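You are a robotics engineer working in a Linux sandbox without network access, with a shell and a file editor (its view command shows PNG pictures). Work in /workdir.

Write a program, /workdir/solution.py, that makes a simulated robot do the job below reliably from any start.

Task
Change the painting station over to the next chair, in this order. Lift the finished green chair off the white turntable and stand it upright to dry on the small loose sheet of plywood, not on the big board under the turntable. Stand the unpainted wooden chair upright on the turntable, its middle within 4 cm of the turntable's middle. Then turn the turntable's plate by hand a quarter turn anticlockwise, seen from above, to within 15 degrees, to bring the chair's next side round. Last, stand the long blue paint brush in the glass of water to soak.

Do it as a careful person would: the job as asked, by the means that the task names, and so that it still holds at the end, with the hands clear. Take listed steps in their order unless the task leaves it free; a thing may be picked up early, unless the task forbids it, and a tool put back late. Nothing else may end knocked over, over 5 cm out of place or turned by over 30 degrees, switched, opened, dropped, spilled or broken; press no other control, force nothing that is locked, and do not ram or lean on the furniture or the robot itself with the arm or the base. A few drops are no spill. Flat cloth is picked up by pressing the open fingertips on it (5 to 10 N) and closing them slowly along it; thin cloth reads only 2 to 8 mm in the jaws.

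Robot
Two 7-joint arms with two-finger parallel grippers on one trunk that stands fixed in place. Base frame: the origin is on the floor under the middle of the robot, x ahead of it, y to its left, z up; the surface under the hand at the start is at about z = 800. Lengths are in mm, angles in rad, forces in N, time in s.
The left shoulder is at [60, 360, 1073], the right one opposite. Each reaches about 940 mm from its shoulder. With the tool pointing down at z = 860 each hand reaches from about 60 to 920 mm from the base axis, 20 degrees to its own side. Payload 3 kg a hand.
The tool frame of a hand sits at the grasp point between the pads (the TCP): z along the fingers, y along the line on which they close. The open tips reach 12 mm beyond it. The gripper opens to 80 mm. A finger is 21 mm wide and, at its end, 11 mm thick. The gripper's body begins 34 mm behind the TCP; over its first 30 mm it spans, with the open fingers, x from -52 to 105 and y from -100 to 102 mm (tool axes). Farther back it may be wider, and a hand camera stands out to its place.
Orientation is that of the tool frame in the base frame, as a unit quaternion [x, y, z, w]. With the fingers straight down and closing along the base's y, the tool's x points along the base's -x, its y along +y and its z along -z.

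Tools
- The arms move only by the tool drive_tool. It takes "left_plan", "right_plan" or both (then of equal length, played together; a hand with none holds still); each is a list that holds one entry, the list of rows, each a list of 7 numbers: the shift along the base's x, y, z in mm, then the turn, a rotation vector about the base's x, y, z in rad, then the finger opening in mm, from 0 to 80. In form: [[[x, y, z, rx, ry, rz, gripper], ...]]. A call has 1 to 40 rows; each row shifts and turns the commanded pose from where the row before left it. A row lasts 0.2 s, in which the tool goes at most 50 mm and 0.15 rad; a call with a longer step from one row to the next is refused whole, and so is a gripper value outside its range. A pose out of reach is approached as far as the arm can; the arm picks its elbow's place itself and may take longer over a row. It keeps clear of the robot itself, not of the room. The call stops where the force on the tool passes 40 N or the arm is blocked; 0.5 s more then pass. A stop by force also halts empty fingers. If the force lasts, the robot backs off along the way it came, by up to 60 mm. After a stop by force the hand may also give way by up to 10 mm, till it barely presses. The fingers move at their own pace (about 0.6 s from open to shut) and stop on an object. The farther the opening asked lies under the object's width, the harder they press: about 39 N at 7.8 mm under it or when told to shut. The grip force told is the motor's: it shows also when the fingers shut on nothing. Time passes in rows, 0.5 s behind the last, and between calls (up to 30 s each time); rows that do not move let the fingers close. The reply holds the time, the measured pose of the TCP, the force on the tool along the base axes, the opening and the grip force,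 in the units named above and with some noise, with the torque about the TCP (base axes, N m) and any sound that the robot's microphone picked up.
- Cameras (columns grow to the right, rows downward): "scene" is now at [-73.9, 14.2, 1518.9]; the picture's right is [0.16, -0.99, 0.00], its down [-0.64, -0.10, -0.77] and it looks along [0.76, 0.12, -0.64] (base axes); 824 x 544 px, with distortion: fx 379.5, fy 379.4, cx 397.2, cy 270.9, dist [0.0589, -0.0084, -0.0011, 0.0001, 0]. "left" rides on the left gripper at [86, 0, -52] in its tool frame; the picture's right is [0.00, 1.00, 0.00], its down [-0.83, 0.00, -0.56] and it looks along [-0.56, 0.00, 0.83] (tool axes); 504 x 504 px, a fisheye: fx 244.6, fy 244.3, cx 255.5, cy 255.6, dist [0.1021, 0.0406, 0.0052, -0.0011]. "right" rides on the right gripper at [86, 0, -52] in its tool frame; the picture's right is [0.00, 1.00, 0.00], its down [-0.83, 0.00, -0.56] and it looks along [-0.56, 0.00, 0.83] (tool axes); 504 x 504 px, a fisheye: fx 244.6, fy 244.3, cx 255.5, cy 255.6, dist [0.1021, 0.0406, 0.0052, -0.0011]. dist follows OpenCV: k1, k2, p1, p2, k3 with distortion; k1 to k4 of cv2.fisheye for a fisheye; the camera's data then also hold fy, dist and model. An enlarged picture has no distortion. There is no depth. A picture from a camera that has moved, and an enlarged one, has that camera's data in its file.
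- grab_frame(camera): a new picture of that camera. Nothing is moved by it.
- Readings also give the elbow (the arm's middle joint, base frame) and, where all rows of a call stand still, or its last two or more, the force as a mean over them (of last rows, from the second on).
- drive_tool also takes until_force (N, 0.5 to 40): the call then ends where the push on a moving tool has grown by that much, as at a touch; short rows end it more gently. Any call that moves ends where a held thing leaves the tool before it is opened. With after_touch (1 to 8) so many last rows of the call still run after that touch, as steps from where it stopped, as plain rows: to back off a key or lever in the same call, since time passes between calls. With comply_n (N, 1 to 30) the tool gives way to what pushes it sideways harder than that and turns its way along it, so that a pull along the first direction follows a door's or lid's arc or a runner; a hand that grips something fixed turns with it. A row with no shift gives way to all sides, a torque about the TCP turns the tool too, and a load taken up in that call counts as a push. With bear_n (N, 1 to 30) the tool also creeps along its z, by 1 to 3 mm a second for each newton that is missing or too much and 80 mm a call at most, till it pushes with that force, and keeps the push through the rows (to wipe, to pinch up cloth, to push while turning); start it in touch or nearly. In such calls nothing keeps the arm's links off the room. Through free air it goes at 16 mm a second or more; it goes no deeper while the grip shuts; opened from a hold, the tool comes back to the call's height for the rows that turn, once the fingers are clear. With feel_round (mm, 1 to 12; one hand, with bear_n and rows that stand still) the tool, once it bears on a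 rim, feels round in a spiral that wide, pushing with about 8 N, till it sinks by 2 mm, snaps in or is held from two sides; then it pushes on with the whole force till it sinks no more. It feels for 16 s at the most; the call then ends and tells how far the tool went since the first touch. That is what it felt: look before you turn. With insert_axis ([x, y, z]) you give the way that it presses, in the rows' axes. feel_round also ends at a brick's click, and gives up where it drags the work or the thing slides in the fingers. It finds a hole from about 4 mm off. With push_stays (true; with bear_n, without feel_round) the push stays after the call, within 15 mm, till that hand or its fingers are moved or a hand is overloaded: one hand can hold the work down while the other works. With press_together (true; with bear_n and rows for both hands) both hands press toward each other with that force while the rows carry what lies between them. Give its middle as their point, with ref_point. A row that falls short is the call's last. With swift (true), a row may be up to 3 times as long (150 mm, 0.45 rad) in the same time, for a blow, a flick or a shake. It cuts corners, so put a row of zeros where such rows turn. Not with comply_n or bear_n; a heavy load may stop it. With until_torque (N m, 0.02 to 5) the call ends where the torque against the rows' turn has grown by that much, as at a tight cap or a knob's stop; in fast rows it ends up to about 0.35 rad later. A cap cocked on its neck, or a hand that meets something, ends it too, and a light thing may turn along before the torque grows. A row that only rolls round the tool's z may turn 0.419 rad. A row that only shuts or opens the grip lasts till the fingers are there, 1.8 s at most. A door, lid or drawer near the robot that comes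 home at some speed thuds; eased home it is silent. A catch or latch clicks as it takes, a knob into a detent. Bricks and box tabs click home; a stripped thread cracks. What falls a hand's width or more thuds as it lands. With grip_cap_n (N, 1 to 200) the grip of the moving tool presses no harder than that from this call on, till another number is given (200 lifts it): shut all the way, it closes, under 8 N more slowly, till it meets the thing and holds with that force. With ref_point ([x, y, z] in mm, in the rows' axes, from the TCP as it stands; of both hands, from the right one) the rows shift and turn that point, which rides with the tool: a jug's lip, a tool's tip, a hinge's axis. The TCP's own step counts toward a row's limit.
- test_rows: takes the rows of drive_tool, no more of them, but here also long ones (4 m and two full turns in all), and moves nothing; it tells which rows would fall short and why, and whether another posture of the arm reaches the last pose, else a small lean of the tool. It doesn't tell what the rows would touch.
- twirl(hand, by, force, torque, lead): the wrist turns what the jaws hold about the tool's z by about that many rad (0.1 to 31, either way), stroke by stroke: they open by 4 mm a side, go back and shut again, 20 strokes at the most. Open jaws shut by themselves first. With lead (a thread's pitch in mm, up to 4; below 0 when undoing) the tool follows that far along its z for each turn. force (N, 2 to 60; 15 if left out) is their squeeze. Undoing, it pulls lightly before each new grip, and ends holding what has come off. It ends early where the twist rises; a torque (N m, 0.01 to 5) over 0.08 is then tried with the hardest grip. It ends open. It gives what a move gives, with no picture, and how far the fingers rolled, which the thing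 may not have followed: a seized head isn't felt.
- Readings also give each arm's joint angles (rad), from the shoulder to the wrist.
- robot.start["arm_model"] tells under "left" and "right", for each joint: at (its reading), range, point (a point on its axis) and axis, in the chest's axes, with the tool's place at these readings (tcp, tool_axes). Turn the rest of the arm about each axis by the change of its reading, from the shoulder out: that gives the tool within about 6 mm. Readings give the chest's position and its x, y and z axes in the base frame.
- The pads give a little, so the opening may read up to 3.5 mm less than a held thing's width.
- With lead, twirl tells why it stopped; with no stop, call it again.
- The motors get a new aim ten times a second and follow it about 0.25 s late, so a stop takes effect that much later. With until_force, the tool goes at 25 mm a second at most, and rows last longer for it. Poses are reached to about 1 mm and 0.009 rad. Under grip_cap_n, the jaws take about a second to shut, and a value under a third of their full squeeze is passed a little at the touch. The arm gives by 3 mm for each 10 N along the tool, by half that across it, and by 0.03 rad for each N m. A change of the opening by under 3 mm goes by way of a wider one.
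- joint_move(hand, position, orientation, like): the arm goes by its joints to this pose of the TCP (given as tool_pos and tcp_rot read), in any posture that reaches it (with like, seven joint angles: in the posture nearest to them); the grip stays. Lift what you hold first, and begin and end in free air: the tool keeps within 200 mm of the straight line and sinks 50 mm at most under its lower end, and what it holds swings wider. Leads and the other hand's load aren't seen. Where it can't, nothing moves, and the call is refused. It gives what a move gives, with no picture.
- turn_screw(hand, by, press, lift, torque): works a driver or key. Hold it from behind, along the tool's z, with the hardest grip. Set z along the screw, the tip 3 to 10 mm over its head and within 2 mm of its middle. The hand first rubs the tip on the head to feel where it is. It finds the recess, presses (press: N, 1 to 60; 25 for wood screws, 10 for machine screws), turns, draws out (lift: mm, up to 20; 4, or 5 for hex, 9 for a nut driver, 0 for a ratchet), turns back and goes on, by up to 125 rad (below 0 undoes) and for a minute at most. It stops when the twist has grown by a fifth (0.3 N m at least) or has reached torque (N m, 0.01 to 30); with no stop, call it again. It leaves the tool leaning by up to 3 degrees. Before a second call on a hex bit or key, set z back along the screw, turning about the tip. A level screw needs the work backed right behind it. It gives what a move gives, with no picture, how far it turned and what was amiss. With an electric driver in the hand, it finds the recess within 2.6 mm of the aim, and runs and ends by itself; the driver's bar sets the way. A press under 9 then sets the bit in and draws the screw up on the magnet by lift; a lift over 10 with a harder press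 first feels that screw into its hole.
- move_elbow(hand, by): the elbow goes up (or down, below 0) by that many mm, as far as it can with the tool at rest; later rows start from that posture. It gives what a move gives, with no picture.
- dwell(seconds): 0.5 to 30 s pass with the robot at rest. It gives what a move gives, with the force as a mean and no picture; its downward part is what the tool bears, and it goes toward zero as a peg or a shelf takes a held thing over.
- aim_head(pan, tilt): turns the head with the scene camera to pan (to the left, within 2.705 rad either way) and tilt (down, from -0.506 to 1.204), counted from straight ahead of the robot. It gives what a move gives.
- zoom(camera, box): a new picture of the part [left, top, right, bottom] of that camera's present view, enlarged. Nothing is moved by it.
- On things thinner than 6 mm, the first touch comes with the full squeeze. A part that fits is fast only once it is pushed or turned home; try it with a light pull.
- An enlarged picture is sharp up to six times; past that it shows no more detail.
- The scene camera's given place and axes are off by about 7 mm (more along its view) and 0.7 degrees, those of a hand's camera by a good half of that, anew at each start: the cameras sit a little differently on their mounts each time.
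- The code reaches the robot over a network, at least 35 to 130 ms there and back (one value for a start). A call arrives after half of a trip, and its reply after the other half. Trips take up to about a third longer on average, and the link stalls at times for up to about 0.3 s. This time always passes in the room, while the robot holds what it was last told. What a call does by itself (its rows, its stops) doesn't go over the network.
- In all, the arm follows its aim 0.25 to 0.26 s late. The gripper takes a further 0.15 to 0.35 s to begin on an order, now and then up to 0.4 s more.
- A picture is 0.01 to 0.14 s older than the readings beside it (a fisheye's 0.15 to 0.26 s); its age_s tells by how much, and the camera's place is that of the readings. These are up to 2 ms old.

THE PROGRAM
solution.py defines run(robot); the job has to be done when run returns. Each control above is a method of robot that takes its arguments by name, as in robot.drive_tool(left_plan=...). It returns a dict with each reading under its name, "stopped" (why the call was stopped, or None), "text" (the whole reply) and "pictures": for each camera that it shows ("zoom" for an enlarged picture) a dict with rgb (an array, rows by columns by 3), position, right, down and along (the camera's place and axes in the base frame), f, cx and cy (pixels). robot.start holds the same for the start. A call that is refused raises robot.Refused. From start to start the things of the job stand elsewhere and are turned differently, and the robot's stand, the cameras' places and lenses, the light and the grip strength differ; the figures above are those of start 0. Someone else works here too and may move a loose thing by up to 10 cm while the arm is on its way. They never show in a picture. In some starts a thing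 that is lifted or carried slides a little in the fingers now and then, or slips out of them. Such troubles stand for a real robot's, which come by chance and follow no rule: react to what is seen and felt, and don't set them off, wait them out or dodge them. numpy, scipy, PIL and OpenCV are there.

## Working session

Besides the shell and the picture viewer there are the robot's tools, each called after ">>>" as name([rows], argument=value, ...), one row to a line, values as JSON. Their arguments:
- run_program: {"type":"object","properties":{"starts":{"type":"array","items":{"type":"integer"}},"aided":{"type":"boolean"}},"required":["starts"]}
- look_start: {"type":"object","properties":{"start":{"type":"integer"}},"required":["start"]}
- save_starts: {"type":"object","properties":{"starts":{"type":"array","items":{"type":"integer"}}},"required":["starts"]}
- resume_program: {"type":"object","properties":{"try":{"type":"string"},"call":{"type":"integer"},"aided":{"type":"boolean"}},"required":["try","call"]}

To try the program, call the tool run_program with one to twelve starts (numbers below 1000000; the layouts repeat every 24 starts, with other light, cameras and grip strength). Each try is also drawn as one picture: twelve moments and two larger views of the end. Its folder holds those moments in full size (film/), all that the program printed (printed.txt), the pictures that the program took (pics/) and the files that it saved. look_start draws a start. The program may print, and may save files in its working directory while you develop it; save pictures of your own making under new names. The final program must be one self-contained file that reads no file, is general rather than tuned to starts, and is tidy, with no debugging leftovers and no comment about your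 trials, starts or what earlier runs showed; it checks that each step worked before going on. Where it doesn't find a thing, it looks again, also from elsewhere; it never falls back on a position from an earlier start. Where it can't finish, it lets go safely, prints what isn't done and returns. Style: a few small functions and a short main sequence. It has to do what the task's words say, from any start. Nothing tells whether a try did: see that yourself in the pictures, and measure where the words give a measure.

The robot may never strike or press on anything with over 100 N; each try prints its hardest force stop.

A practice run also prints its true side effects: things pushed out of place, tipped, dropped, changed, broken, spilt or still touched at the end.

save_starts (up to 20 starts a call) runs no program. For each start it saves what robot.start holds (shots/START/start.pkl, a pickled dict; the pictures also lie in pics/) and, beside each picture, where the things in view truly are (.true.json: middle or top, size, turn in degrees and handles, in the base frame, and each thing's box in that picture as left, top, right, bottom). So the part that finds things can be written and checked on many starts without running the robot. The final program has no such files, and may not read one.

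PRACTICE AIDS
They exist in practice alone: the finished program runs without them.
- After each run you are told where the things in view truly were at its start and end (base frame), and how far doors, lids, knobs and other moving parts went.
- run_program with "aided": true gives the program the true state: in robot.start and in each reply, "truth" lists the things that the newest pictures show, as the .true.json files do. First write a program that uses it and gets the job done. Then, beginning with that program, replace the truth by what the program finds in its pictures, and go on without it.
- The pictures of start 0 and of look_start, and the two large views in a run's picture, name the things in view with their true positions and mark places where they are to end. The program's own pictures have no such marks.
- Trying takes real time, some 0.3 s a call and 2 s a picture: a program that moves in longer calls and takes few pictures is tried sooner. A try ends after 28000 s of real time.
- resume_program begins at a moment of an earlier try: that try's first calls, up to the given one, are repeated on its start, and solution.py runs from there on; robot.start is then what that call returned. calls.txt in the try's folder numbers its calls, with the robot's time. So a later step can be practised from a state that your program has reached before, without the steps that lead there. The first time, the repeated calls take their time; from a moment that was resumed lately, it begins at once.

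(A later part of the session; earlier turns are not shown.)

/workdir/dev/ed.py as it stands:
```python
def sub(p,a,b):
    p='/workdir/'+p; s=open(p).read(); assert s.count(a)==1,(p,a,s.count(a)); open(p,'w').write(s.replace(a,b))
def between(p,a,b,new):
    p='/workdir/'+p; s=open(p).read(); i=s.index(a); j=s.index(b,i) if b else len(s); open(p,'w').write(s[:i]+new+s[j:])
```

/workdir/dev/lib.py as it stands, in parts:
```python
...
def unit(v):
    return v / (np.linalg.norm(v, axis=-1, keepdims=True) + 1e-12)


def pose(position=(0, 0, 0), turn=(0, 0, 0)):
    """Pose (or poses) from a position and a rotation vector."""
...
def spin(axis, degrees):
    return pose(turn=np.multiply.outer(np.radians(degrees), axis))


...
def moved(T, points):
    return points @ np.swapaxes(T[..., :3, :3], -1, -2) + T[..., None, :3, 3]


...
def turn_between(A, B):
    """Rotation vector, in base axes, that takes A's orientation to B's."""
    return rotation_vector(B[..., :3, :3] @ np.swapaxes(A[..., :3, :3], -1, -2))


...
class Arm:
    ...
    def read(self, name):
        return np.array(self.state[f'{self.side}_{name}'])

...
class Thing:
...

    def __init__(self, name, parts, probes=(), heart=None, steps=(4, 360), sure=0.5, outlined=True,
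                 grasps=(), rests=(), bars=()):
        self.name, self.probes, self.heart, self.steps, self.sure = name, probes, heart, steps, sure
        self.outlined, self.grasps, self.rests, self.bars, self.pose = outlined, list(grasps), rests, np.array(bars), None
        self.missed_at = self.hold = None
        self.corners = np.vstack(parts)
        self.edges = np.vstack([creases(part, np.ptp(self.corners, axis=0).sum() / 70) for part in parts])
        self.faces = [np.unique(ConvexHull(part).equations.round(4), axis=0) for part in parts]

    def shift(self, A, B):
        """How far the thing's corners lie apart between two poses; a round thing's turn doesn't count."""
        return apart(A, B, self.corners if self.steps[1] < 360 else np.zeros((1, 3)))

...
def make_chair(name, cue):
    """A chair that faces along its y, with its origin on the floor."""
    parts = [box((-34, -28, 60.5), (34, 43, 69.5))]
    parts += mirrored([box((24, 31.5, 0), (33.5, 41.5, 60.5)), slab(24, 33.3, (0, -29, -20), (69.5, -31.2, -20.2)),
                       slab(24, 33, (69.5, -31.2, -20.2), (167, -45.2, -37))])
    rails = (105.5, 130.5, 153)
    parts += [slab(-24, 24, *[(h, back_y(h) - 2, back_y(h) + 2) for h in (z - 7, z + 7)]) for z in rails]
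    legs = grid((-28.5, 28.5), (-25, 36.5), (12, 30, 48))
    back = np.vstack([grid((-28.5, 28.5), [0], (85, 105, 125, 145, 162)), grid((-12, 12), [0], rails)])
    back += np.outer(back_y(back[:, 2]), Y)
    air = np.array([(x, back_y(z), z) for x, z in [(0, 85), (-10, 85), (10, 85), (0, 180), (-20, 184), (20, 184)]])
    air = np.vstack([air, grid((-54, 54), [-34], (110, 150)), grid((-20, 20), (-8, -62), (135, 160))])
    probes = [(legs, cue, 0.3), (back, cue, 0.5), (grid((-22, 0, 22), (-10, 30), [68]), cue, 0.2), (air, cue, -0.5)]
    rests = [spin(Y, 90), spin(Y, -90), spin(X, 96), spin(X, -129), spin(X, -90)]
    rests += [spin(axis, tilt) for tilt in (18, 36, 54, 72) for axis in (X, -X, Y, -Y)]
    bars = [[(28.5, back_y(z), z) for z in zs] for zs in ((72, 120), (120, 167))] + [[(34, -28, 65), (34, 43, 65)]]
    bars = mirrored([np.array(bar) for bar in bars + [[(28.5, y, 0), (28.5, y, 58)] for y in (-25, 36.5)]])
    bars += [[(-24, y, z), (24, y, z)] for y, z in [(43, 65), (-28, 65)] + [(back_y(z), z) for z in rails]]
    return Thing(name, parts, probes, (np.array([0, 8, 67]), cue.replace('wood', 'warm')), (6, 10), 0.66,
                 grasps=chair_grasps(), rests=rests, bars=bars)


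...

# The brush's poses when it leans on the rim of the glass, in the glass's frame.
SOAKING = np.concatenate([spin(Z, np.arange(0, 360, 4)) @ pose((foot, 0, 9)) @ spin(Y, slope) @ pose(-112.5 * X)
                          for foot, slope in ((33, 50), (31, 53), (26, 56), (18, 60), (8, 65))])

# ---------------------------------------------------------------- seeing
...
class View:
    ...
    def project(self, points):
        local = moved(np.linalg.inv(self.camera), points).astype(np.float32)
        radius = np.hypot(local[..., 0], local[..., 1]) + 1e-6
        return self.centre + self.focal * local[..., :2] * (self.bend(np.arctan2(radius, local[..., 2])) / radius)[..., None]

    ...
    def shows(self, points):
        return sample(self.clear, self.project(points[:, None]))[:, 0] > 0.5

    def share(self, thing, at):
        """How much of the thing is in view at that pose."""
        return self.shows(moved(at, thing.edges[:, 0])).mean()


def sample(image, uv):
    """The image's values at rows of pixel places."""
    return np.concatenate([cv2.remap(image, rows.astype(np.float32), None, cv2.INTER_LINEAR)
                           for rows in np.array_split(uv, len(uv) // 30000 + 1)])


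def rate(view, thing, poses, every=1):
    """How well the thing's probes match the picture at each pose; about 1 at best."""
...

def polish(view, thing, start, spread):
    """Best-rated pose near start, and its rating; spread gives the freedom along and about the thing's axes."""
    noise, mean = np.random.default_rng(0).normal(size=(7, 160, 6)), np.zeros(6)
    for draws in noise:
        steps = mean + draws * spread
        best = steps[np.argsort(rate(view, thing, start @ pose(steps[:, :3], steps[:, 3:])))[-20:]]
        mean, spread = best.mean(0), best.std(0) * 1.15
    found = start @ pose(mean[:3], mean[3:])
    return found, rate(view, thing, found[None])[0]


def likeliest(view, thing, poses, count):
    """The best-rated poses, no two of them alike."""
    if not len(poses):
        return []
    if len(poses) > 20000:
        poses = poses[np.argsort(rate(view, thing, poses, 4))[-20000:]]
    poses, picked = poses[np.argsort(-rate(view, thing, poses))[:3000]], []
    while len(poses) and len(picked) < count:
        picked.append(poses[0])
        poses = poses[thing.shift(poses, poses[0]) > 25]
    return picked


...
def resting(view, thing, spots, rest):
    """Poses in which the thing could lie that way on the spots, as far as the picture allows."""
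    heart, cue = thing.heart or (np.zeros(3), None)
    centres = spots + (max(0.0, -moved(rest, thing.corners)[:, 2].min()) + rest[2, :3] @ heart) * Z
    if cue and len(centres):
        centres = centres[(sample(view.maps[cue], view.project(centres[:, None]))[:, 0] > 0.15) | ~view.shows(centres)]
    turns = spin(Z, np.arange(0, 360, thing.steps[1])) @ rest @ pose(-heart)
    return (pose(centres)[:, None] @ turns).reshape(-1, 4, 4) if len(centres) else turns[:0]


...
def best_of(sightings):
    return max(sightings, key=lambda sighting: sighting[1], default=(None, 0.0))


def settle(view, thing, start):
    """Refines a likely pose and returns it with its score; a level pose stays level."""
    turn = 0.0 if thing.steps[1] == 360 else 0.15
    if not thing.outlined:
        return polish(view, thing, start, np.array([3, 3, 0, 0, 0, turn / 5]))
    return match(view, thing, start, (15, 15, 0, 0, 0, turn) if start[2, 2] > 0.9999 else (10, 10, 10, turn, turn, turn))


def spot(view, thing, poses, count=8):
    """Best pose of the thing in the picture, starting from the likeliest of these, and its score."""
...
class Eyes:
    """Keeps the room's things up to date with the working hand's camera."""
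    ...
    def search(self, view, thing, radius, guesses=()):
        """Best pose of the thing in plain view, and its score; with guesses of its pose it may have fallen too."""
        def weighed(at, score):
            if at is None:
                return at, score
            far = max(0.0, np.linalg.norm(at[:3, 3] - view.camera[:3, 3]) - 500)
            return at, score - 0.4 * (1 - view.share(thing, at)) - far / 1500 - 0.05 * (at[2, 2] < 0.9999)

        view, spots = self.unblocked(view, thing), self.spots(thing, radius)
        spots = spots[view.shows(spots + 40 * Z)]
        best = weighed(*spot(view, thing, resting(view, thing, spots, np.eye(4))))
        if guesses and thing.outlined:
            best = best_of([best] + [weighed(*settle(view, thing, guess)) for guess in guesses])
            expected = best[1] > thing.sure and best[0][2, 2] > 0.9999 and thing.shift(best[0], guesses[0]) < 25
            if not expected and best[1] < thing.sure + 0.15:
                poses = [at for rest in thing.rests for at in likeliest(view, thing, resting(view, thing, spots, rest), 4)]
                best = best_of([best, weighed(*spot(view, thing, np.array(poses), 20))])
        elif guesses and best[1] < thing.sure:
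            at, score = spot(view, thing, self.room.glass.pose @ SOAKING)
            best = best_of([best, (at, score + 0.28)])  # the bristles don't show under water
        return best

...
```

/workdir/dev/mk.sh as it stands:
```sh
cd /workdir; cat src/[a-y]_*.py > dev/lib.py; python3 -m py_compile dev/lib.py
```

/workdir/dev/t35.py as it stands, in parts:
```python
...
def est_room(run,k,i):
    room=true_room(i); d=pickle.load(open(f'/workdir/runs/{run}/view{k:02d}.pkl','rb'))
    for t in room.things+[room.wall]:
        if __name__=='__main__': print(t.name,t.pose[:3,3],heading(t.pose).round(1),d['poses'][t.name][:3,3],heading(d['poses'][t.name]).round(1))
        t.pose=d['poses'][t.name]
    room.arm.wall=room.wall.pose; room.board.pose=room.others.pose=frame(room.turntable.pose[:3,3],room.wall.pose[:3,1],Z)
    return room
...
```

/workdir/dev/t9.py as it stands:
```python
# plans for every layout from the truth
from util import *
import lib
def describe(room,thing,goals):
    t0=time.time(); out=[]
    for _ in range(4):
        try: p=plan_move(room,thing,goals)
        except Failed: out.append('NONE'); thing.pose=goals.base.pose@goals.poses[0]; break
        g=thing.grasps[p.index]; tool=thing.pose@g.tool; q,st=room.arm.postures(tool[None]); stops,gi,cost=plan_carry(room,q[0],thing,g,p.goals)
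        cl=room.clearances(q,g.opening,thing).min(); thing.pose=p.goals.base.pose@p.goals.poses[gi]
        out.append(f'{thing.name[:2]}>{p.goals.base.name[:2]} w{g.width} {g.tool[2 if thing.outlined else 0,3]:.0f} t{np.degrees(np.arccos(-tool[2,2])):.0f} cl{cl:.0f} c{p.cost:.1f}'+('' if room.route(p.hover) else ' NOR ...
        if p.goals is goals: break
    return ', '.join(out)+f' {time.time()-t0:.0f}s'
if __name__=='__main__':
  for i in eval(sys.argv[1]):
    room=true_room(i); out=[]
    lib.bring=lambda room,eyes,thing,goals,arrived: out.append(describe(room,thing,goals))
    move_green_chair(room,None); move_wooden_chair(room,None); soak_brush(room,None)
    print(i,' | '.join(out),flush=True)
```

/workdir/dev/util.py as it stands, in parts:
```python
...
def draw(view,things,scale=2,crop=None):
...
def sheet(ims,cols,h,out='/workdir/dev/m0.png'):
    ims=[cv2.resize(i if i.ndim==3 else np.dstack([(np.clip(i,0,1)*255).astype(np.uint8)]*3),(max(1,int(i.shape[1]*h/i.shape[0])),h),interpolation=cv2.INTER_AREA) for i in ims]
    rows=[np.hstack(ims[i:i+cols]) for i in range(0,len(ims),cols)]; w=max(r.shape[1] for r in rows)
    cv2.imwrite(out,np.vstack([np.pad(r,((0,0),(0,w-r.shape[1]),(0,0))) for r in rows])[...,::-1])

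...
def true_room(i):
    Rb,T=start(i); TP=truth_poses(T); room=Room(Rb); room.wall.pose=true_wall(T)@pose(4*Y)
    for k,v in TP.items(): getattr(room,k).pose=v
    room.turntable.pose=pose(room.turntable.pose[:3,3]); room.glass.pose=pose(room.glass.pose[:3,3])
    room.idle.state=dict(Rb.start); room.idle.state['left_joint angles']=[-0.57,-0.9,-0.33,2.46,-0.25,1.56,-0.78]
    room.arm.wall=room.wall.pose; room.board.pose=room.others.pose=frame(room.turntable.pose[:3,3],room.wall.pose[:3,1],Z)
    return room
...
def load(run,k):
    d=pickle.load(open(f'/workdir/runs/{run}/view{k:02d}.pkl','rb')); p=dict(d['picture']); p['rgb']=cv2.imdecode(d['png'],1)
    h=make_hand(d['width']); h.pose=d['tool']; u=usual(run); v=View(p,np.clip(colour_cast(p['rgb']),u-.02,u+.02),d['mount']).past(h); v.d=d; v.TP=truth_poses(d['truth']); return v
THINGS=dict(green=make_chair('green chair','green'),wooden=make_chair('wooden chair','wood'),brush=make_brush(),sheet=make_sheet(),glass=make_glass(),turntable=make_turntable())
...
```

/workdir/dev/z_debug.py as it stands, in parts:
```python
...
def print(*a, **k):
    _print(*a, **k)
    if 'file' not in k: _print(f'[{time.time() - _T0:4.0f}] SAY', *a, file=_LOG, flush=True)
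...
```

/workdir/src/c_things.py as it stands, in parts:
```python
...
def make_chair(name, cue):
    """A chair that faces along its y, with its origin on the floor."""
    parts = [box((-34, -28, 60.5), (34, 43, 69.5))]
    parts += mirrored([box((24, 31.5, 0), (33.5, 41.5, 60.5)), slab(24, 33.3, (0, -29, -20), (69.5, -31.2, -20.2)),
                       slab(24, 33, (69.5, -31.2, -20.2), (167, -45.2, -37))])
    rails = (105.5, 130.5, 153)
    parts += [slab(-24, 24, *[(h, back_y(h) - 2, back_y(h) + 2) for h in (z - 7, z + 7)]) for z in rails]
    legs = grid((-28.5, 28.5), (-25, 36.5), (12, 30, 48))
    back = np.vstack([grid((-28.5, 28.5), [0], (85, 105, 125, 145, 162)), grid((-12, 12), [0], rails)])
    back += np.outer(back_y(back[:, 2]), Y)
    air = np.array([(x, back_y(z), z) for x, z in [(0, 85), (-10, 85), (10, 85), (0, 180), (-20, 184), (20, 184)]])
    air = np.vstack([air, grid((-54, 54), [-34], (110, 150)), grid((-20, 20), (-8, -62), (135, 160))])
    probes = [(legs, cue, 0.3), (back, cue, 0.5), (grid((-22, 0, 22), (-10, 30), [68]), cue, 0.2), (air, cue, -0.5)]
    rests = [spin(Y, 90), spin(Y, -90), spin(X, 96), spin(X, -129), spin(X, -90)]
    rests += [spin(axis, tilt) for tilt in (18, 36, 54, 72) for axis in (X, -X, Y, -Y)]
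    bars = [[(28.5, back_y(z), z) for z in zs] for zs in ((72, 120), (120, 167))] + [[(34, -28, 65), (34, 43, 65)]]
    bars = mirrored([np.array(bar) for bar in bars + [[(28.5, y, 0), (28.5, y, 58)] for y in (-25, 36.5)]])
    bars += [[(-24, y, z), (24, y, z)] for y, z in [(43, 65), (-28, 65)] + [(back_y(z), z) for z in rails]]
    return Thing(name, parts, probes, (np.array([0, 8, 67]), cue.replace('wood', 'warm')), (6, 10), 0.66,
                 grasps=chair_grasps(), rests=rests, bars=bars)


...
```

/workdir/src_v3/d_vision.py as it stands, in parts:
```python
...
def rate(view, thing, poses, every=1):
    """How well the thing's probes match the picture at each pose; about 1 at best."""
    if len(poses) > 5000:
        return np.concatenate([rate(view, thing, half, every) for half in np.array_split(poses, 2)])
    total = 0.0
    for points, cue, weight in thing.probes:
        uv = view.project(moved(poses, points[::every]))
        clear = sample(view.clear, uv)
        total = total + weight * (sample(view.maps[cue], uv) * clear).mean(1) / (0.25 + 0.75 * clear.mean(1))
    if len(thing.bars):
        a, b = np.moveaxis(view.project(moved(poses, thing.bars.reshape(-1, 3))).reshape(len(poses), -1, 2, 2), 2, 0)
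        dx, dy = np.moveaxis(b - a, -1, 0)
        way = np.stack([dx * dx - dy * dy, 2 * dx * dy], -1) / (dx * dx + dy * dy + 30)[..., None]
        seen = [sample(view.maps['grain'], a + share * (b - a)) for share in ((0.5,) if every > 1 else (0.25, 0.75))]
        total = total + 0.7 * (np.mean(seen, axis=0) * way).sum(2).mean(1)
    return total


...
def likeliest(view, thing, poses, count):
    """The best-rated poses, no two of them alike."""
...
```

```bash
cd /workdir/dev; export OMP_NUM_THREADS=1; cat > t43.py <<'E'
from util import *
from t35 import est_room
import lib
B=pickle.load(open('fallen.pkl','rb'))[:40]
def parts(view,thing,poses):
    out=[]
    for points,cue,w in thing.probes:
        uv=view.project(moved(poses,points)); clear=sample(view.clear,uv); out.append((sample(view.maps[cue],uv)*clear).mean(1)/(0.25+0.75*clear.mean(1)))
    a,b=np.moveaxis(view.project(moved(poses,thing.bars.reshape(-1,3))).reshape(len(poses),-1,2,2),2,0); dx,dy=np.moveaxis(b-a,-1,0)
    way=np.stack([dx*dx-dy*dy,2*dx*dy],-1)/(dx*dx+dy*dy+30)[...,None]
    out.append((np.mean([sample(view.maps['grain'],a+s*(b-a)) for s in (.25,.75)],0)*way).sum(2).mean(1))
    return np.stack(out,1)
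W=np.array([[.3,.5,.2,-.5,.7],[.3,.5,.2,-.5,1.5],[.3,.5,.2,-.25,1.5],[.3,.5,.2,-.15,1.5],[.3,.5,.2,0,1.5]])
for run,name,k,true in B[int(sys.argv[1])::2]:
    room=est_room(run,k,int(run.split('start')[1])%24); eyes=Eyes(room); th=getattr(room,name); v=load(run,k)
    spots=eyes.spots(th,np.inf); spots=spots[v.shows(spots+40*Z)]
    rest=pose(turn=turn_between(np.eye(4),true)); rest=spin(Z,4)@rest@spin(unit(np.array([1,1,0.])),8)
    P=resting(v,th,spots,rest); C=np.vstack([parts(v,th,c) for c in np.array_split(P,len(P)//4000+1)]); res=[]
    for w in W:
        r=C@w; o=np.argsort(-r)[:6000]; Q=P[o]; n=0
        while len(Q) and n<30 and th.shift(Q[0],true)>32: Q=Q[th.shift(Q,Q[0])>25]; n+=1
        res.append(n)
    t=time.time(); settle(v,th,true); t1=time.time()-t
    print(run,name,k,len(P),res,parts(v,th,true[None])[0].round(2),round(t1,3),flush=True)
E
python t43.py 0 > /tmp/a.txt & python t43.py 1 > /tmp/b.txt; wait; cat /tmp/a.txt /tmp/b.txt | sort
```

```text
009_start5 wooden 11 87156 [0, 0, 0, 0, 0] [1.   1.   1.   0.72 0.78] 0.048
009_start5 wooden 12 39852 [0, 0, 0, 0, 0] [1.   1.   1.   0.72 0.67] 0.053
009_start5 wooden 13 29520 [0, 0, 0, 0, 0] [1.   1.   1.   0.72 0.36] 0.074
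010_start30 wooden 20 55080 [0, 0, 0, 0, 0] [1.   1.   1.   0.31 0.49] 0.064
010_start30 wooden 21 68184 [0, 0, 0, 0, 0] [1.   1.   1.   0.22 0.53] 0.054
010_start30 wooden 22 67824 [0, 0, 0, 0, 1] [1.   1.   1.   0.22 0.53] 0.059
010_start30 wooden 23 68040 [0, 0, 0, 0, 0] [1.   1.   1.   0.22 0.53] 0.052
010_start30 wooden 24 67752 [0, 0, 0, 0, 0] [1.   1.   1.   0.21 0.53] 0.052
011_start30 wooden 16 78660 [0, 0, 0, 0, 0] [1.   1.   1.   0.32 0.52] 0.052
011_start30 wooden 17 126972 [0, 0, 0, 0, 0] [1.   1.   1.   0.33 0.57] 0.053
011_start30 wooden 18 55656 [0, 0, 0, 0, 0] [1.   0.99 1.   0.17 0.61] 0.055
011_start30 wooden 19 28908 [0, 0, 0, 0, 0] [1.   1.   1.   0.28 0.5 ] 0.053
011_start30 wooden 23 138168 [0, 0, 0, 0, 0] [1.   1.   1.   0.4  0.54] 0.05
011_start30 wooden 24 143640 [0, 0, 0, 0, 0] [1.   1.   1.   0.33 0.72] 0.06
011_start30 wooden 26 151740 [0, 0, 0, 0, 2] [1.   1.   1.   0.29 0.55] 0.074
011_start30 wooden 28 121608 [0, 0, 0, 0, 0] [1.   1.   1.   0.33 0.68] 0.073
011_start30 wooden 38 102240 [0, 0, 0, 0, 0] [1.   1.   1.   0.16 0.59] 0.056
011_start30 wooden 39 140688 [0, 0, 0, 0, 0] [1.   1.   1.   0.36 0.71] 0.05
011_start70 wooden 13 133128 [0, 0, 0, 0, 0] [0.81 0.96 1.   0.51 0.73] 0.047
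011_start70 wooden 14 115488 [0, 0, 0, 0, 0] [0.74 0.9  1.   0.52 0.68] 0.052
011_start70 wooden 15 109404 [0, 0, 0, 0, 0] [0.69 0.9  1.   0.53 0.67] 0.048
012_start113 wooden 28 142272 [0, 0, 0, 0, 0] [1.   1.   0.96 0.27 0.47] 0.047
012_start113 wooden 29 178416 [0, 0, 0, 0, 0] [1.   1.   0.95 0.33 0.61] 0.048
012_start113 wooden 30 192024 [1, 1, 1, 1, 0] [1.   1.   1.   0.09 0.6 ] 0.051
012_start113 wooden 31 229536 [0, 0, 0, 0, 0] [1.   1.   1.   0.56 0.7 ] 0.046
012_start115 green 10 13356 [0, 0, 0, 0, 0] [1.   1.   1.   0.29 0.87] 0.083
012_start115 green 15 13068 [0, 0, 0, 0, 0] [1.   1.   0.98 0.33 0.69] 0.054
012_start115 green 16 11376 [0, 0, 0, 0, 0] [0.92 0.95 1.   0.28 0.82] 0.059
012_start115 green 17 11268 [0, 0, 0, 0, 0] [1.   0.99 1.   0.22 0.16] 0.051
012_start115 green 9 11880 [0, 0, 0, 0, 0] [1.   0.98 1.   0.39 0.86] 0.051
012_start115 wooden 23 139572 [0, 0, 0, 0, 0] [0.93 0.84 1.   0.49 0.69] 0.078
012_start115 wooden 24 68616 [0, 0, 0, 0, 0] [1.   0.94 1.   0.32 0.7 ] 0.063
012_start115 wooden 25 151884 [0, 0, 0, 0, 0] [0.96 0.82 1.   0.37 0.69] 0.082
012_start115 wooden 26 37152 [0, 0, 0, 0, 0] [0.97 0.81 1.   0.31 0.71] 0.052
012_start115 wooden 28 126252 [12, 4, 1, 0, 0] [1.   1.   1.   1.   0.56] 0.074
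012_start115 wooden 29 129744 [2, 0, 0, 0, 0] [1.   1.   1.   1.   0.54] 0.048
012_start115 wooden 30 145620 [30, 13, 2, 2, 0] [1.   1.   1.   1.   0.51] 0.049
012_start115 wooden 31 105408 [23, 10, 4, 3, 2] [1.   1.   1.   0.94 0.54] 0.048
012_start115 wooden 32 218556 [8, 0, 0, 0, 0] [1.   1.   0.96 1.   0.57] 0.045
012_start115 wooden 34 183168 [2, 0, 0, 0, 0] [1.   1.   1.   1.   0.59] 0.074
```

```bash
cd /workdir/dev; export OMP_NUM_THREADS=1; cat > /tmp/e.py <<'E'
from ed import *
sub('../src/c_things.py',"(air, cue, -0.5)]","(air, cue, -0.15)]")
sub('../src/d_vision.py',"total + 0.7 * (np.mean(seen","total + 1.5 * (np.mean(seen")
E
cp /tmp/e.py e.py; python e.py; cd ..; sh dev/mk.sh; cd dev; cat > t44.py <<'E'
from util import *
from t35 import est_room
B=pickle.load(open('fallen.pkl','rb'))[:40]; B=[B[i] for i in (0,2,4,8,11,13,18,20,21,23,24,27,28,29,30,32,33,34,35,36,37,38)]
S=int(sys.argv[2])
LEAN=[spin(X,tilt)@spin(Z,turn) for tilt in range(S,180,S) for turn in np.linspace(0,360,int(360/S*np.sin(np.radians(tilt))),endpoint=False)+tilt]
print(len(LEAN))
for run,name,k,true in B[int(sys.argv[1])::2]:
    room=est_room(run,k,int(run.split('start')[1])%24); eyes=Eyes(room); th=getattr(room,name); v=load(run,k); t=time.time()
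    spots=eyes.spots(th,np.inf); spots=spots[v.shows(spots+40*Z)][::3]
    P=np.array([at for rest in LEAN for at in likeliest(v,th,resting(v,th,spots,rest),3)]); t1=time.time()-t
    C=likeliest(v,th,P,60); R=[settle(v,th,c) for c in C]; ok=[i for i,(a,s) in enumerate(R) if th.shift(a,true)<15]
    at,sc=spot(v,th,P,40)
    print(run,name,k,f'{t1:.0f}s',ok[:5],'best %.2f err %.0f'%(sc,th.shift(at,true)),'true %.2f'%settle(v,th,true)[1],'false %.2f'%max(s for a,s in R if th.shift(a,true)>40),flush=True)
E
timeout 570 python t44.py 0 24 > /tmp/a.txt & timeout 570 python t44.py 1 24 > /tmp/b.txt; wait; cat /tmp/a.txt /tmp/b.txt | sort
```

```text
009_start5 wooden 11 46s [3] best 0.83 err 1 true 0.83 false 0.59
009_start5 wooden 13 20s [] best 0.72 err 3 true 0.85 false 0.46
010_start30 wooden 21 41s [] best 0.90 err 2 true 0.91 false 0.59
011_start30 wooden 16 42s [0] best 0.87 err 1 true 0.81 false 0.64
011_start30 wooden 19 43s [0] best 0.90 err 1 true 0.89 false 0.60
011_start30 wooden 24 55s [] best 0.85 err 15 true 0.90 false 0.62
012_start113 wooden 28 68s [] best 0.84 err 2 true 0.85 false 0.62
012_start113 wooden 29 57s [22] best 0.60 err 121 true 0.79 false 0.71
012_start113 wooden 30 55s [0] best 0.91 err 1 true 0.91 false 0.57
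012_start115 green 15 22s [0] best 0.90 err 1 true 0.89 false 0.72
012_start115 green 16 30s [0] best 0.72 err 162 true 0.87 false 0.71
012_start115 green 9 27s [1] best 0.92 err 0 true 0.93 false 0.70
012_start115 wooden 23 55s [] best 0.58 err 214 true 0.80 false 0.58
012_start115 wooden 24 41s [3] best 0.87 err 1 true 0.86 false 0.58
012_start115 wooden 28 48s [] best 0.55 err 241 true 0.78 false 0.56
012_start115 wooden 29 54s [] best 0.64 err 538 true 0.77 false 0.62
012_start115 wooden 30 76s [] best 0.62 err 217 true 0.86 false 0.63
012_start115 wooden 31 72s [] best 0.57 err 186 true 0.81 false 0.56
012_start115 wooden 34 102s [] best 0.67 err 171 true 0.80 false 0.63
68
68Traceback (most recent call last):
  File "/workdir/dev/e.py", line 2, in <module>
    sub('../src/c_things.py',"(air, cue, -0.5)]","(air, cue, -0.15)]")
    ~~~^^^^^^^^^^^^^^^^^^^^^^^^^^^^^^^^^^^^^^^^^^^^^^^^^^^^^^^^^^^^^^^
  File "/workdir/dev/ed.py", line 2, in sub
    p='/workdir/'+p; s=open(p).read(); assert s.count(a)==1,(p,a,s.count(a)); open(p,'w').write(s.replace(a,b))
                       ~~~~^^^
FileNotFoundError: [Errno 2] No such file or directory: '/workdir/../src/c_things.py'
```

```bash
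cd /workdir/dev; export OMP_NUM_THREADS=1; sed -i "s#'../src#'src#" e.py; python e.py; cd ..; sh dev/mk.sh; cd dev; cat > t44.py <<'E'
from util import *
from t35 import est_room
B=pickle.load(open('fallen.pkl','rb'))[:40]; B=[B[i] for i in (0,2,4,8,13,18,20,21,23,27,28,29,30,32,33,34,35,36,37,38)]
S=int(sys.argv[2])
LEAN=[spin(X,tilt)@spin(Z,turn) for tilt in range(S,180,S) for turn in np.linspace(0,360,int(360/S*np.sin(np.radians(tilt))),endpoint=False)+tilt]
out=[]
for run,name,k,true in B[int(sys.argv[1])::2]:
    room=est_room(run,k,int(run.split('start')[1])%24); eyes=Eyes(room); th=getattr(room,name); v=load(run,k); t=time.time()
    spots=eyes.spots(th,np.inf); spots=spots[v.shows(spots+40*Z)][::3]
    P=np.array([at for rest in LEAN for at in likeliest(v,th,resting(v,th,spots,rest),4)]); t1=time.time()-t
    out.append((run,name,k,true,P)); pickle.dump(out,open(f'cand{sys.argv[1]}.pkl','wb'))
    at,sc=spot(v,th,P,40)
    print(run,name,k,f'{t1:.0f}s','best %.2f err %.0f'%(sc,th.shift(at,true)),'true %.2f'%settle(v,th,true)[1],'nearest %.0f'%th.shift(P,true).min(),flush=True)
E
timeout 575 python t44.py 0 24 > /tmp/a.txt & timeout 575 python t44.py 1 24 > /tmp/b.txt; wait; cat /tmp/a.txt /tmp/b.txt | sort
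```

```text
009_start5 wooden 11 47s best 0.83 err 1 true 0.83 nearest 32
009_start5 wooden 13 20s best 0.72 err 3 true 0.85 nearest 30
010_start30 wooden 21 40s best 0.68 err 45 true 0.91 nearest 21
011_start30 wooden 16 41s best 0.87 err 1 true 0.81 nearest 14
011_start30 wooden 24 51s best 0.85 err 15 true 0.90 nearest 18
011_start70 wooden 13 49s best 0.67 err 128 true 0.75 nearest 39
011_start70 wooden 14 56s best 0.57 err 389 true 0.74 nearest 42
012_start113 wooden 28 47s best 0.84 err 2 true 0.85 nearest 26
012_start113 wooden 29 54s best 0.59 err 321 true 0.79 nearest 20
012_start113 wooden 30 68s best 0.91 err 1 true 0.91 nearest 19
012_start113 wooden 31 77s best 0.64 err 22 true 0.91 nearest 23
012_start115 green 15 17s best 0.79 err 30 true 0.89 nearest 21
012_start115 green 16 29s best 0.72 err 162 true 0.87 nearest 21
012_start115 green 9 23s best 0.92 err 0 true 0.93 nearest 25
012_start115 wooden 23 50s best 0.56 err 445 true 0.80 nearest 47
012_start115 wooden 28 45s best 0.68 err 69 true 0.78 nearest 33
012_start115 wooden 29 53s best 0.80 err 1 true 0.77 nearest 27
012_start115 wooden 30 57s best 0.68 err 63 true 0.86 nearest 22
012_start115 wooden 31 55s best 0.63 err 28 true 0.81 nearest 34
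012_start115 wooden 34 79s best 0.80 err 2 true 0.80 nearest 25
```

```bash
cd /workdir/dev; export OMP_NUM_THREADS=1; cat > t45.py <<'E'
from util import *
def polish2(view, thing, start, spread, rounds=7, n=160):
    noise, mean = np.random.default_rng(0).normal(size=(rounds, n, 6)), np.zeros(6)
    pv=pose(thing.heart[0]); ipv=pose(-thing.heart[0])
    for draws in noise:
        steps = mean + draws * spread
        best = steps[np.argsort(rate(view, thing, start @ pv@pose(steps[:, :3], steps[:, 3:])@ipv))[-20:]]
        mean, spread = best.mean(0), best.std(0) * 1.15
    return start @ pv@pose(mean[:3], mean[3:])@ipv
for run,name,k,true,P in pickle.load(open(f'cand{sys.argv[1]}.pkl','rb')):
    th=THINGS[name]; v=load(run,k); res=[]
    for N,sp in ((100,(6,6,6,.15,.15,.15)),(300,(6,6,6,.15,.15,.15)),(300,(8,8,8,.2,.2,.2))):
        t=time.time(); Q=np.array([polish2(v,th,p,np.array(sp)) for p in likeliest(v,th,P,N)])
        C=likeliest(v,th,Q,300); rk=[i for i,c in enumerate(C) if th.shift(c,true)<25][:1]
        at,sc=spot(v,th,Q,30); res.append('%.2f e%3.0f n%2.0f r%s %.0fs'%(sc,th.shift(at,true),th.shift(Q,true).min(),rk,time.time()-t))
    print(run,name,k,' | '.join(res),flush=True)
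E
timeout 575 python t45.py 0 > /tmp/a.txt & timeout 575 python t45.py 1 > /tmp/b.txt; wait; cat /tmp/a.txt /tmp/b.txt | sort
```

```text
009_start5 wooden 11 0.82 e  0 n13 r[0] 5s | 0.82 e  0 n 9 r[0] 9s | 0.82 e  0 n 9 r[0] 14s
009_start5 wooden 13 0.85 e  0 n11 r[0] 4s | 0.85 e  0 n11 r[0] 10s | 0.85 e  0 n11 r[0] 14s
010_start30 wooden 21 0.91 e  1 n20 r[1] 7s | 0.91 e  1 n20 r[1] 15s | 0.91 e  1 n23 r[1] 13s
011_start30 wooden 16 0.88 e  5 n 7 r[14] 7s | 0.88 e  5 n 7 r[18] 15s | 0.66 e 21 n14 r[37] 13s
011_start30 wooden 24 0.91 e  1 n10 r[0] 6s | 0.91 e  1 n10 r[0] 12s | 0.91 e  1 n10 r[0] 11s
011_start70 wooden 13 0.76 e  5 n 7 r[1] 4s | 0.76 e  5 n 7 r[1] 8s | 0.76 e  6 n 7 r[2] 8s
011_start70 wooden 14 0.75 e  0 n13 r[0] 4s | 0.75 e  0 n13 r[0] 8s | 0.75 e  0 n 8 r[0] 8s
012_start113 wooden 28 0.85 e  0 n24 r[15] 4s | 0.85 e  0 n24 r[17] 8s | 0.85 e  1 n29 r[] 8s
012_start113 wooden 29 0.80 e  1 n12 r[6] 4s | 0.80 e  1 n12 r[8] 8s | 0.80 e  2 n15 r[16] 8s
012_start113 wooden 30 0.91 e  0 n15 r[0] 4s | 0.91 e  0 n15 r[0] 8s | 0.91 e  1 n16 r[0] 8s
012_start113 wooden 31 0.91 e  1 n17 r[0] 4s | 0.91 e  1 n17 r[0] 8s | 0.91 e  1 n 8 r[2] 8s
012_start115 green 15 0.90 e  1 n12 r[0] 5s | 0.90 e  1 n12 r[0] 10s | 0.90 e  1 n 8 r[0] 14s
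012_start115 green 16 0.87 e  1 n 6 r[0] 4s | 0.87 e  1 n 6 r[0] 9s | 0.87 e  0 n 5 r[0] 14s
012_start115 green 9 0.92 e  1 n 6 r[1] 6s | 0.92 e  3 n 6 r[1] 10s | 0.92 e  1 n17 r[1] 12s
012_start115 wooden 23 0.80 e  0 n25 r[0] 6s | 0.80 e  0 n25 r[0] 12s | 0.80 e  0 n24 r[0] 12s
012_start115 wooden 28 0.69 e 64 n34 r[] 6s | 0.69 e 64 n34 r[] 12s | 0.69 e 64 n34 r[] 11s
012_start115 wooden 29 0.80 e  1 n22 r[26] 6s | 0.65 e 39 n22 r[37] 12s | 0.65 e 40 n39 r[] 10s
012_start115 wooden 30 0.67 e 47 n40 r[] 6s | 0.67 e 47 n40 r[] 11s | 0.69 e 39 n43 r[] 10s
012_start115 wooden 31 0.74 e144 n38 r[] 5s | 0.58 e196 n38 r[] 9s | 0.62 e273 n33 r[] 9s
012_start115 wooden 34 0.80 e  2 n21 r[3] 5s | 0.81 e  1 n12 r[3] 11s | 0.80 e  2 n12 r[3] 8s
```

```bash
cd /workdir/dev; export OMP_NUM_THREADS=1; cat > e.py <<'E'
from ed import *
sub('src/c_things.py',"""    rests += [spin(axis, tilt) for tilt in (18, 36, 54, 72) for axis in (X, -X, Y, -Y)]
""","")
sub('src/c_things.py',"probes=(), heart=None, steps","probes=(), heart=(np.zeros(3), None), steps")
sub('src/c_things.py',"""


# The brush's poses when""","""

# Every way in which a fallen chair might lean on something, in steps of 24 degrees.
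LEANINGS = [spin(X, tilt) @ spin(Z, tilt + turn) for tilt in range(24, 180, 24)
            for turn in np.linspace(0, 360, int(15 * np.sin(np.radians(tilt))), endpoint=False)]
# The brush's poses when""")
sub('src/e_find.py',"thing.heart or (np.zeros(3), None)","thing.heart")
between('src/d_vision.py','def polish(','def likeliest(','''def polish(view, thing, start, spread):
    """Best-rated pose near start, and its rating; spread gives the freedom along and about the thing's axes."""
    def changed(by):
        return start @ pose(thing.heart[0] + by[..., :3], by[..., 3:]) @ pose(-thing.heart[0])

    mean = np.zeros(6)
    for draws in np.random.default_rng(0).normal(size=(7, 160, 6)):
        steps = mean + draws * spread
        best = steps[np.argsort(rate(view, thing, changed(steps)))[-20:]]
        mean, spread = best.mean(0), best.std(0) * 1.15
    return changed(mean), rate(view, thing, changed(mean)[None])[0]


''')
s=open('/workdir/src/e_find.py').read().rstrip()+'''


def spot_lying(view, chair, spots):
    """Best pose and score of a chair that lies flat on one of the spots."""
    poses = [at for rest in chair.rests for at in likeliest(view, chair, resting(view, chair, spots, rest), 8)]
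    return spot(view, chair, np.array(poses), 30)


def spot_leaning(view, chair, spots):
    """Best pose and score of a chair that is tilted in any way."""
    poses = [at for rest in LEANINGS for at in likeliest(view, chair, resting(view, chair, spots[::3], rest), 4)]
    poses = [polish(view, chair, at, np.repeat([6, 0.15], 3))[0] for at in likeliest(view, chair, np.array(poses), 100)]
    return spot(view, chair, np.array(poses), 30)
'''
open('/workdir/src/e_find.py','w').write(s)
between('src/g_eyes.py',"            if not expected and best[1]","        elif guesses and","""            for spot_fallen in (spot_lying, spot_leaning):
                if not expected and best[1] < thing.sure + 0.1:
                    best = best_of([best, weighed(*spot_fallen(view, thing, spots))])
""")
E
python e.py; cd ..; sh dev/mk.sh; cd dev; grep -n "def polish" -A16 lib.py | head -20; cat > t46.py <<'E'
from util import *
from t35 import est_room
B=pickle.load(open('fallen.pkl','rb'))[:40]
for run,name,k,true in B[int(sys.argv[1])::2]:
    room=est_room(run,k,int(run.split('start')[1])%24); eyes=Eyes(room); th=getattr(room,name); v=load(run,k); t=time.time()
    at,sc=eyes.search(v,th,np.inf,[room.turntable.pose@pose(80*Z)])
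    print(run,name,k,f'{time.time()-t:.0f}s','best %.2f err %.0f'%(sc,th.shift(at,true)),'true %.2f'%settle(v,th,true)[1],flush=True)
E
timeout 575 python t46.py 0 > /tmp/a.txt & timeout 575 python t46.py 1 > /tmp/b.txt; wait; cat /tmp/a.txt /tmp/b.txt | sort
```

```text
578:def polish(view, thing, start, spread):
579-    """Best-rated pose near start, and its rating; spread gives the freedom along and about the thing's axes."""
580-    def changed(by):
581-        return start @ pose(thing.heart[0] + by[..., :3], by[..., 3:]) @ pose(-thing.heart[0])
582-
583-    mean = np.zeros(6)
584-    for draws in np.random.default_rng(0).normal(size=(7, 160, 6)):
585-        steps = mean + draws * spread
586-        best = steps[np.argsort(rate(view, thing, changed(steps)))[-20:]]
587-        mean, spread = best.mean(0), best.std(0) * 1.15
588-    return changed(mean), rate(view, thing, changed(mean)[None])[0]
589-
590-
591-def likeliest(view, thing, poses, count):
592-    """The best-rated poses, no two of them alike."""
593-    if not len(poses):
594-        return []
009_start5 wooden 11 72s best 0.77 err 0 true 0.83
009_start5 wooden 12 47s best 0.78 err 0 true 0.81
009_start5 wooden 13 33s best 0.80 err 0 true 0.85
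010_start30 wooden 20 10s best 0.83 err 2 true 0.86
010_start30 wooden 21 12s best 0.86 err 1 true 0.91
010_start30 wooden 22 11s best 0.87 err 1 true 0.91
010_start30 wooden 23 12s best 0.86 err 1 true 0.91
010_start30 wooden 24 11s best 0.87 err 1 true 0.91
011_start30 wooden 16 11s best 0.83 err 5 true 0.81
011_start30 wooden 17 13s best 0.78 err 9 true 0.77
011_start30 wooden 18 10s best 0.81 err 2 true 0.85
011_start30 wooden 19 9s best 0.86 err 1 true 0.89
011_start30 wooden 23 81s best 0.79 err 1 true 0.82
011_start30 wooden 24 15s best 0.81 err 14 true 0.90
011_start30 wooden 26 79s best 0.82 err 4 true 0.75
011_start30 wooden 28 14s best 0.83 err 2 true 0.88
011_start30 wooden 38 11s best 0.81 err 2 true 0.86
011_start30 wooden 39 14s best 0.85 err 0 true 0.90
012_start113 wooden 28 81s best 0.80 err 0 true 0.85
012_start115 green 10 6s best 0.90 err 1 true 0.94
012_start115 green 15 5s best 0.85 err 0 true 0.89
012_start115 green 16 5s best 0.82 err 1 true 0.87
012_start115 green 17 5s best 0.85 err 1 true 0.91
012_start115 green 9 5s best 0.85 err 0 true 0.93
012_start115 wooden 23 78s best 0.75 err 0 true 0.80
012_start115 wooden 24 56s best 0.74 err 8 true 0.86
012_start115 wooden 25 81s best 0.70 err 7 true 0.81
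012_start115 wooden 26 52s best 0.76 err 0 true 0.81
012_start115 wooden 28 12s best 0.78 err 1 true 0.78
012_start115 wooden 29 81s best 0.75 err 1 true 0.77
012_start115 wooden 30 12s best 0.82 err 2 true 0.86
012_start115 wooden 31 15s best 0.79 err 6 true 0.81
012_start115 wooden 32 104s best 0.66 err 91 true 0.72
```

```bash
cd /workdir/dev; export OMP_NUM_THREADS=1; sed -i 's/\[:40\]/[33:40]/' t46.py; timeout 500 python t46.py 0 > /tmp/a.txt & timeout 500 python t46.py 1 > /tmp/b.txt; wait; cat /tmp/a.txt /tmp/b.txt | sort; sed -i 's/\[33:40\]/[:40]/' t46.py
```

```text
011_start70 wooden 13 83s best 0.71 err 5 true 0.75
011_start70 wooden 14 95s best 0.70 err 0 true 0.74
011_start70 wooden 15 116s best 0.71 err 0 true 0.74
012_start113 wooden 28 59s best 0.80 err 0 true 0.85
012_start113 wooden 29 67s best 0.75 err 1 true 0.79
012_start113 wooden 30 71s best 0.86 err 0 true 0.91
012_start113 wooden 31 84s best 0.86 err 1 true 0.91
```

```bash
cd /workdir/dev; export OMP_NUM_THREADS=1; cat > t47.py <<'E'
# upright search of both chairs in the survey views
from util import *
runs=[r for r in sorted(os.listdir('../runs')) if r[:3] in ('009','011','012')][int(sys.argv[1])::2]
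R=[];FP=[]
for run in runs:
    i=int(run.split('start')[1])%24; room=true_room(i); eyes=Eyes(room)
    for k in (1,2,3):
        v=load(run,k)
        for th in (room.green,room.wooden):
            true=th.pose; vis=v.share(th,true); d=np.linalg.norm(true[:3,3]-v.camera[:3,3])
            at,sc=eyes.search(v,th,np.inf); err=999 if at is None else th.shift(at,true)
            if vis>.8 and d<600:
                R.append((sc,err))
                if sc<th.sure+.05 or err>12: print(run,k,th.name,f'd{d:.0f} v{vis:.2f} s{sc:.2f} e{err:.0f} (true {settle(v,th,true)[1]:.2f})',flush=True)
            elif err>30: FP.append((round(float(sc),2),run,k,th.name))
R=np.array(R); print(len(R),'score',np.percentile(R[:,0],[0,10,50]),'err',np.percentile(R[:,1],[50,90,100]),'FP',sorted(FP)[-3:])
E
timeout 570 python t47.py 0 > /tmp/a.txt & timeout 570 python t47.py 1 > /tmp/b.txt; wait; cat /tmp/a.txt /tmp/b.txt
```

```text
012_start113 1 wooden chair d340 v1.00 s0.45 e385 (true 0.93)
30 score [0.45 0.79 0.85] err [  2.85   5.9  384.97] FP [(0.54, '011_start30', 3, 'wooden chair'), (0.56, '012_start115', 3, 'wooden chair'), (0.65, '009_start10', 1, 'green chair')]
25 score [0.76 0.81 0.88] err [2.21 4.41 6.91] FP [(0.44, '012_start118', 3, 'wooden chair'), (0.48, '009_start1', 3, 'wooden chair'), (0.72, '012_start103', 3, 'wooden chair')]
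```

```bash
cd /workdir/dev; export OMP_NUM_THREADS=1; cat > t48.py <<'E'
from util import *
ims=[]
for run,k in (('012_start113',1),('012_start103',3)):
    room=true_room(int(run.split('start')[1])%24); eyes=Eyes(room); th=room.wooden; v=load(run,k)
    spots=eyes.spots(th,np.inf); spots=spots[v.shows(spots+40*Z)]; P=resting(v,th,spots,np.eye(4)); true=settle(v,th,th.pose)[0]
    near=th.shift(P,true)<15; print(len(P),near.sum(),rate(v,th,true[None]),rate(v,th,true[None],4))
    if near.any():
        for e in (1,4): r=rate(v,th,P,e); print(e,r[near].max(),(r>r[near].max()).sum())
    print(sample(v.maps['warm'],v.project(moved(true,th.heart[0][None])[None])))
    C=likeliest(v,th,P,8); print([(round(th.shift(c,true)),round(float(rate(v,th,c[None])[0]),2)) for c in C])
    ims+=[draw(v,[(th,true),(th,eyes.search(v,th,np.inf)[0])]),v.maps['warm']]
sheet(ims,2,700)
E
python t48.py; grep -n "search wooden" ../runs/012_start113/log.txt | head -3
```

```text
137448 20 [1.47] [1.28]
1 1.8795395 0
4 1.7802267 0
[[1.]]
[(9, 1.88), (371, 1.34), (298, 1.31), (196, 1.28), (271, 1.27), (366, 1.27), (389, 1.26), (30, 1.26)]
94500 0 [0.] [0.]
[[0.]]
[(581, 1.65), (626, 1.53), (596, 1.46), (586, 1.45), (657, 1.4), (621, 1.33), (618, 1.31), (673, 1.28)]
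25:[ 265] search wooden chair inf 0.72 [ 669.2 -425.8  885. ] yaw -77.4 tilt 0.0
159:[ 638] search wooden chair 150 0.47 [ 668.3 -267.7  859.8] yaw -86.2 tilt 79.6
165:[ 673] search wooden chair 280 0.51 [ 751.2 -381.5  897. ] yaw -2.2 tilt 0.0
```

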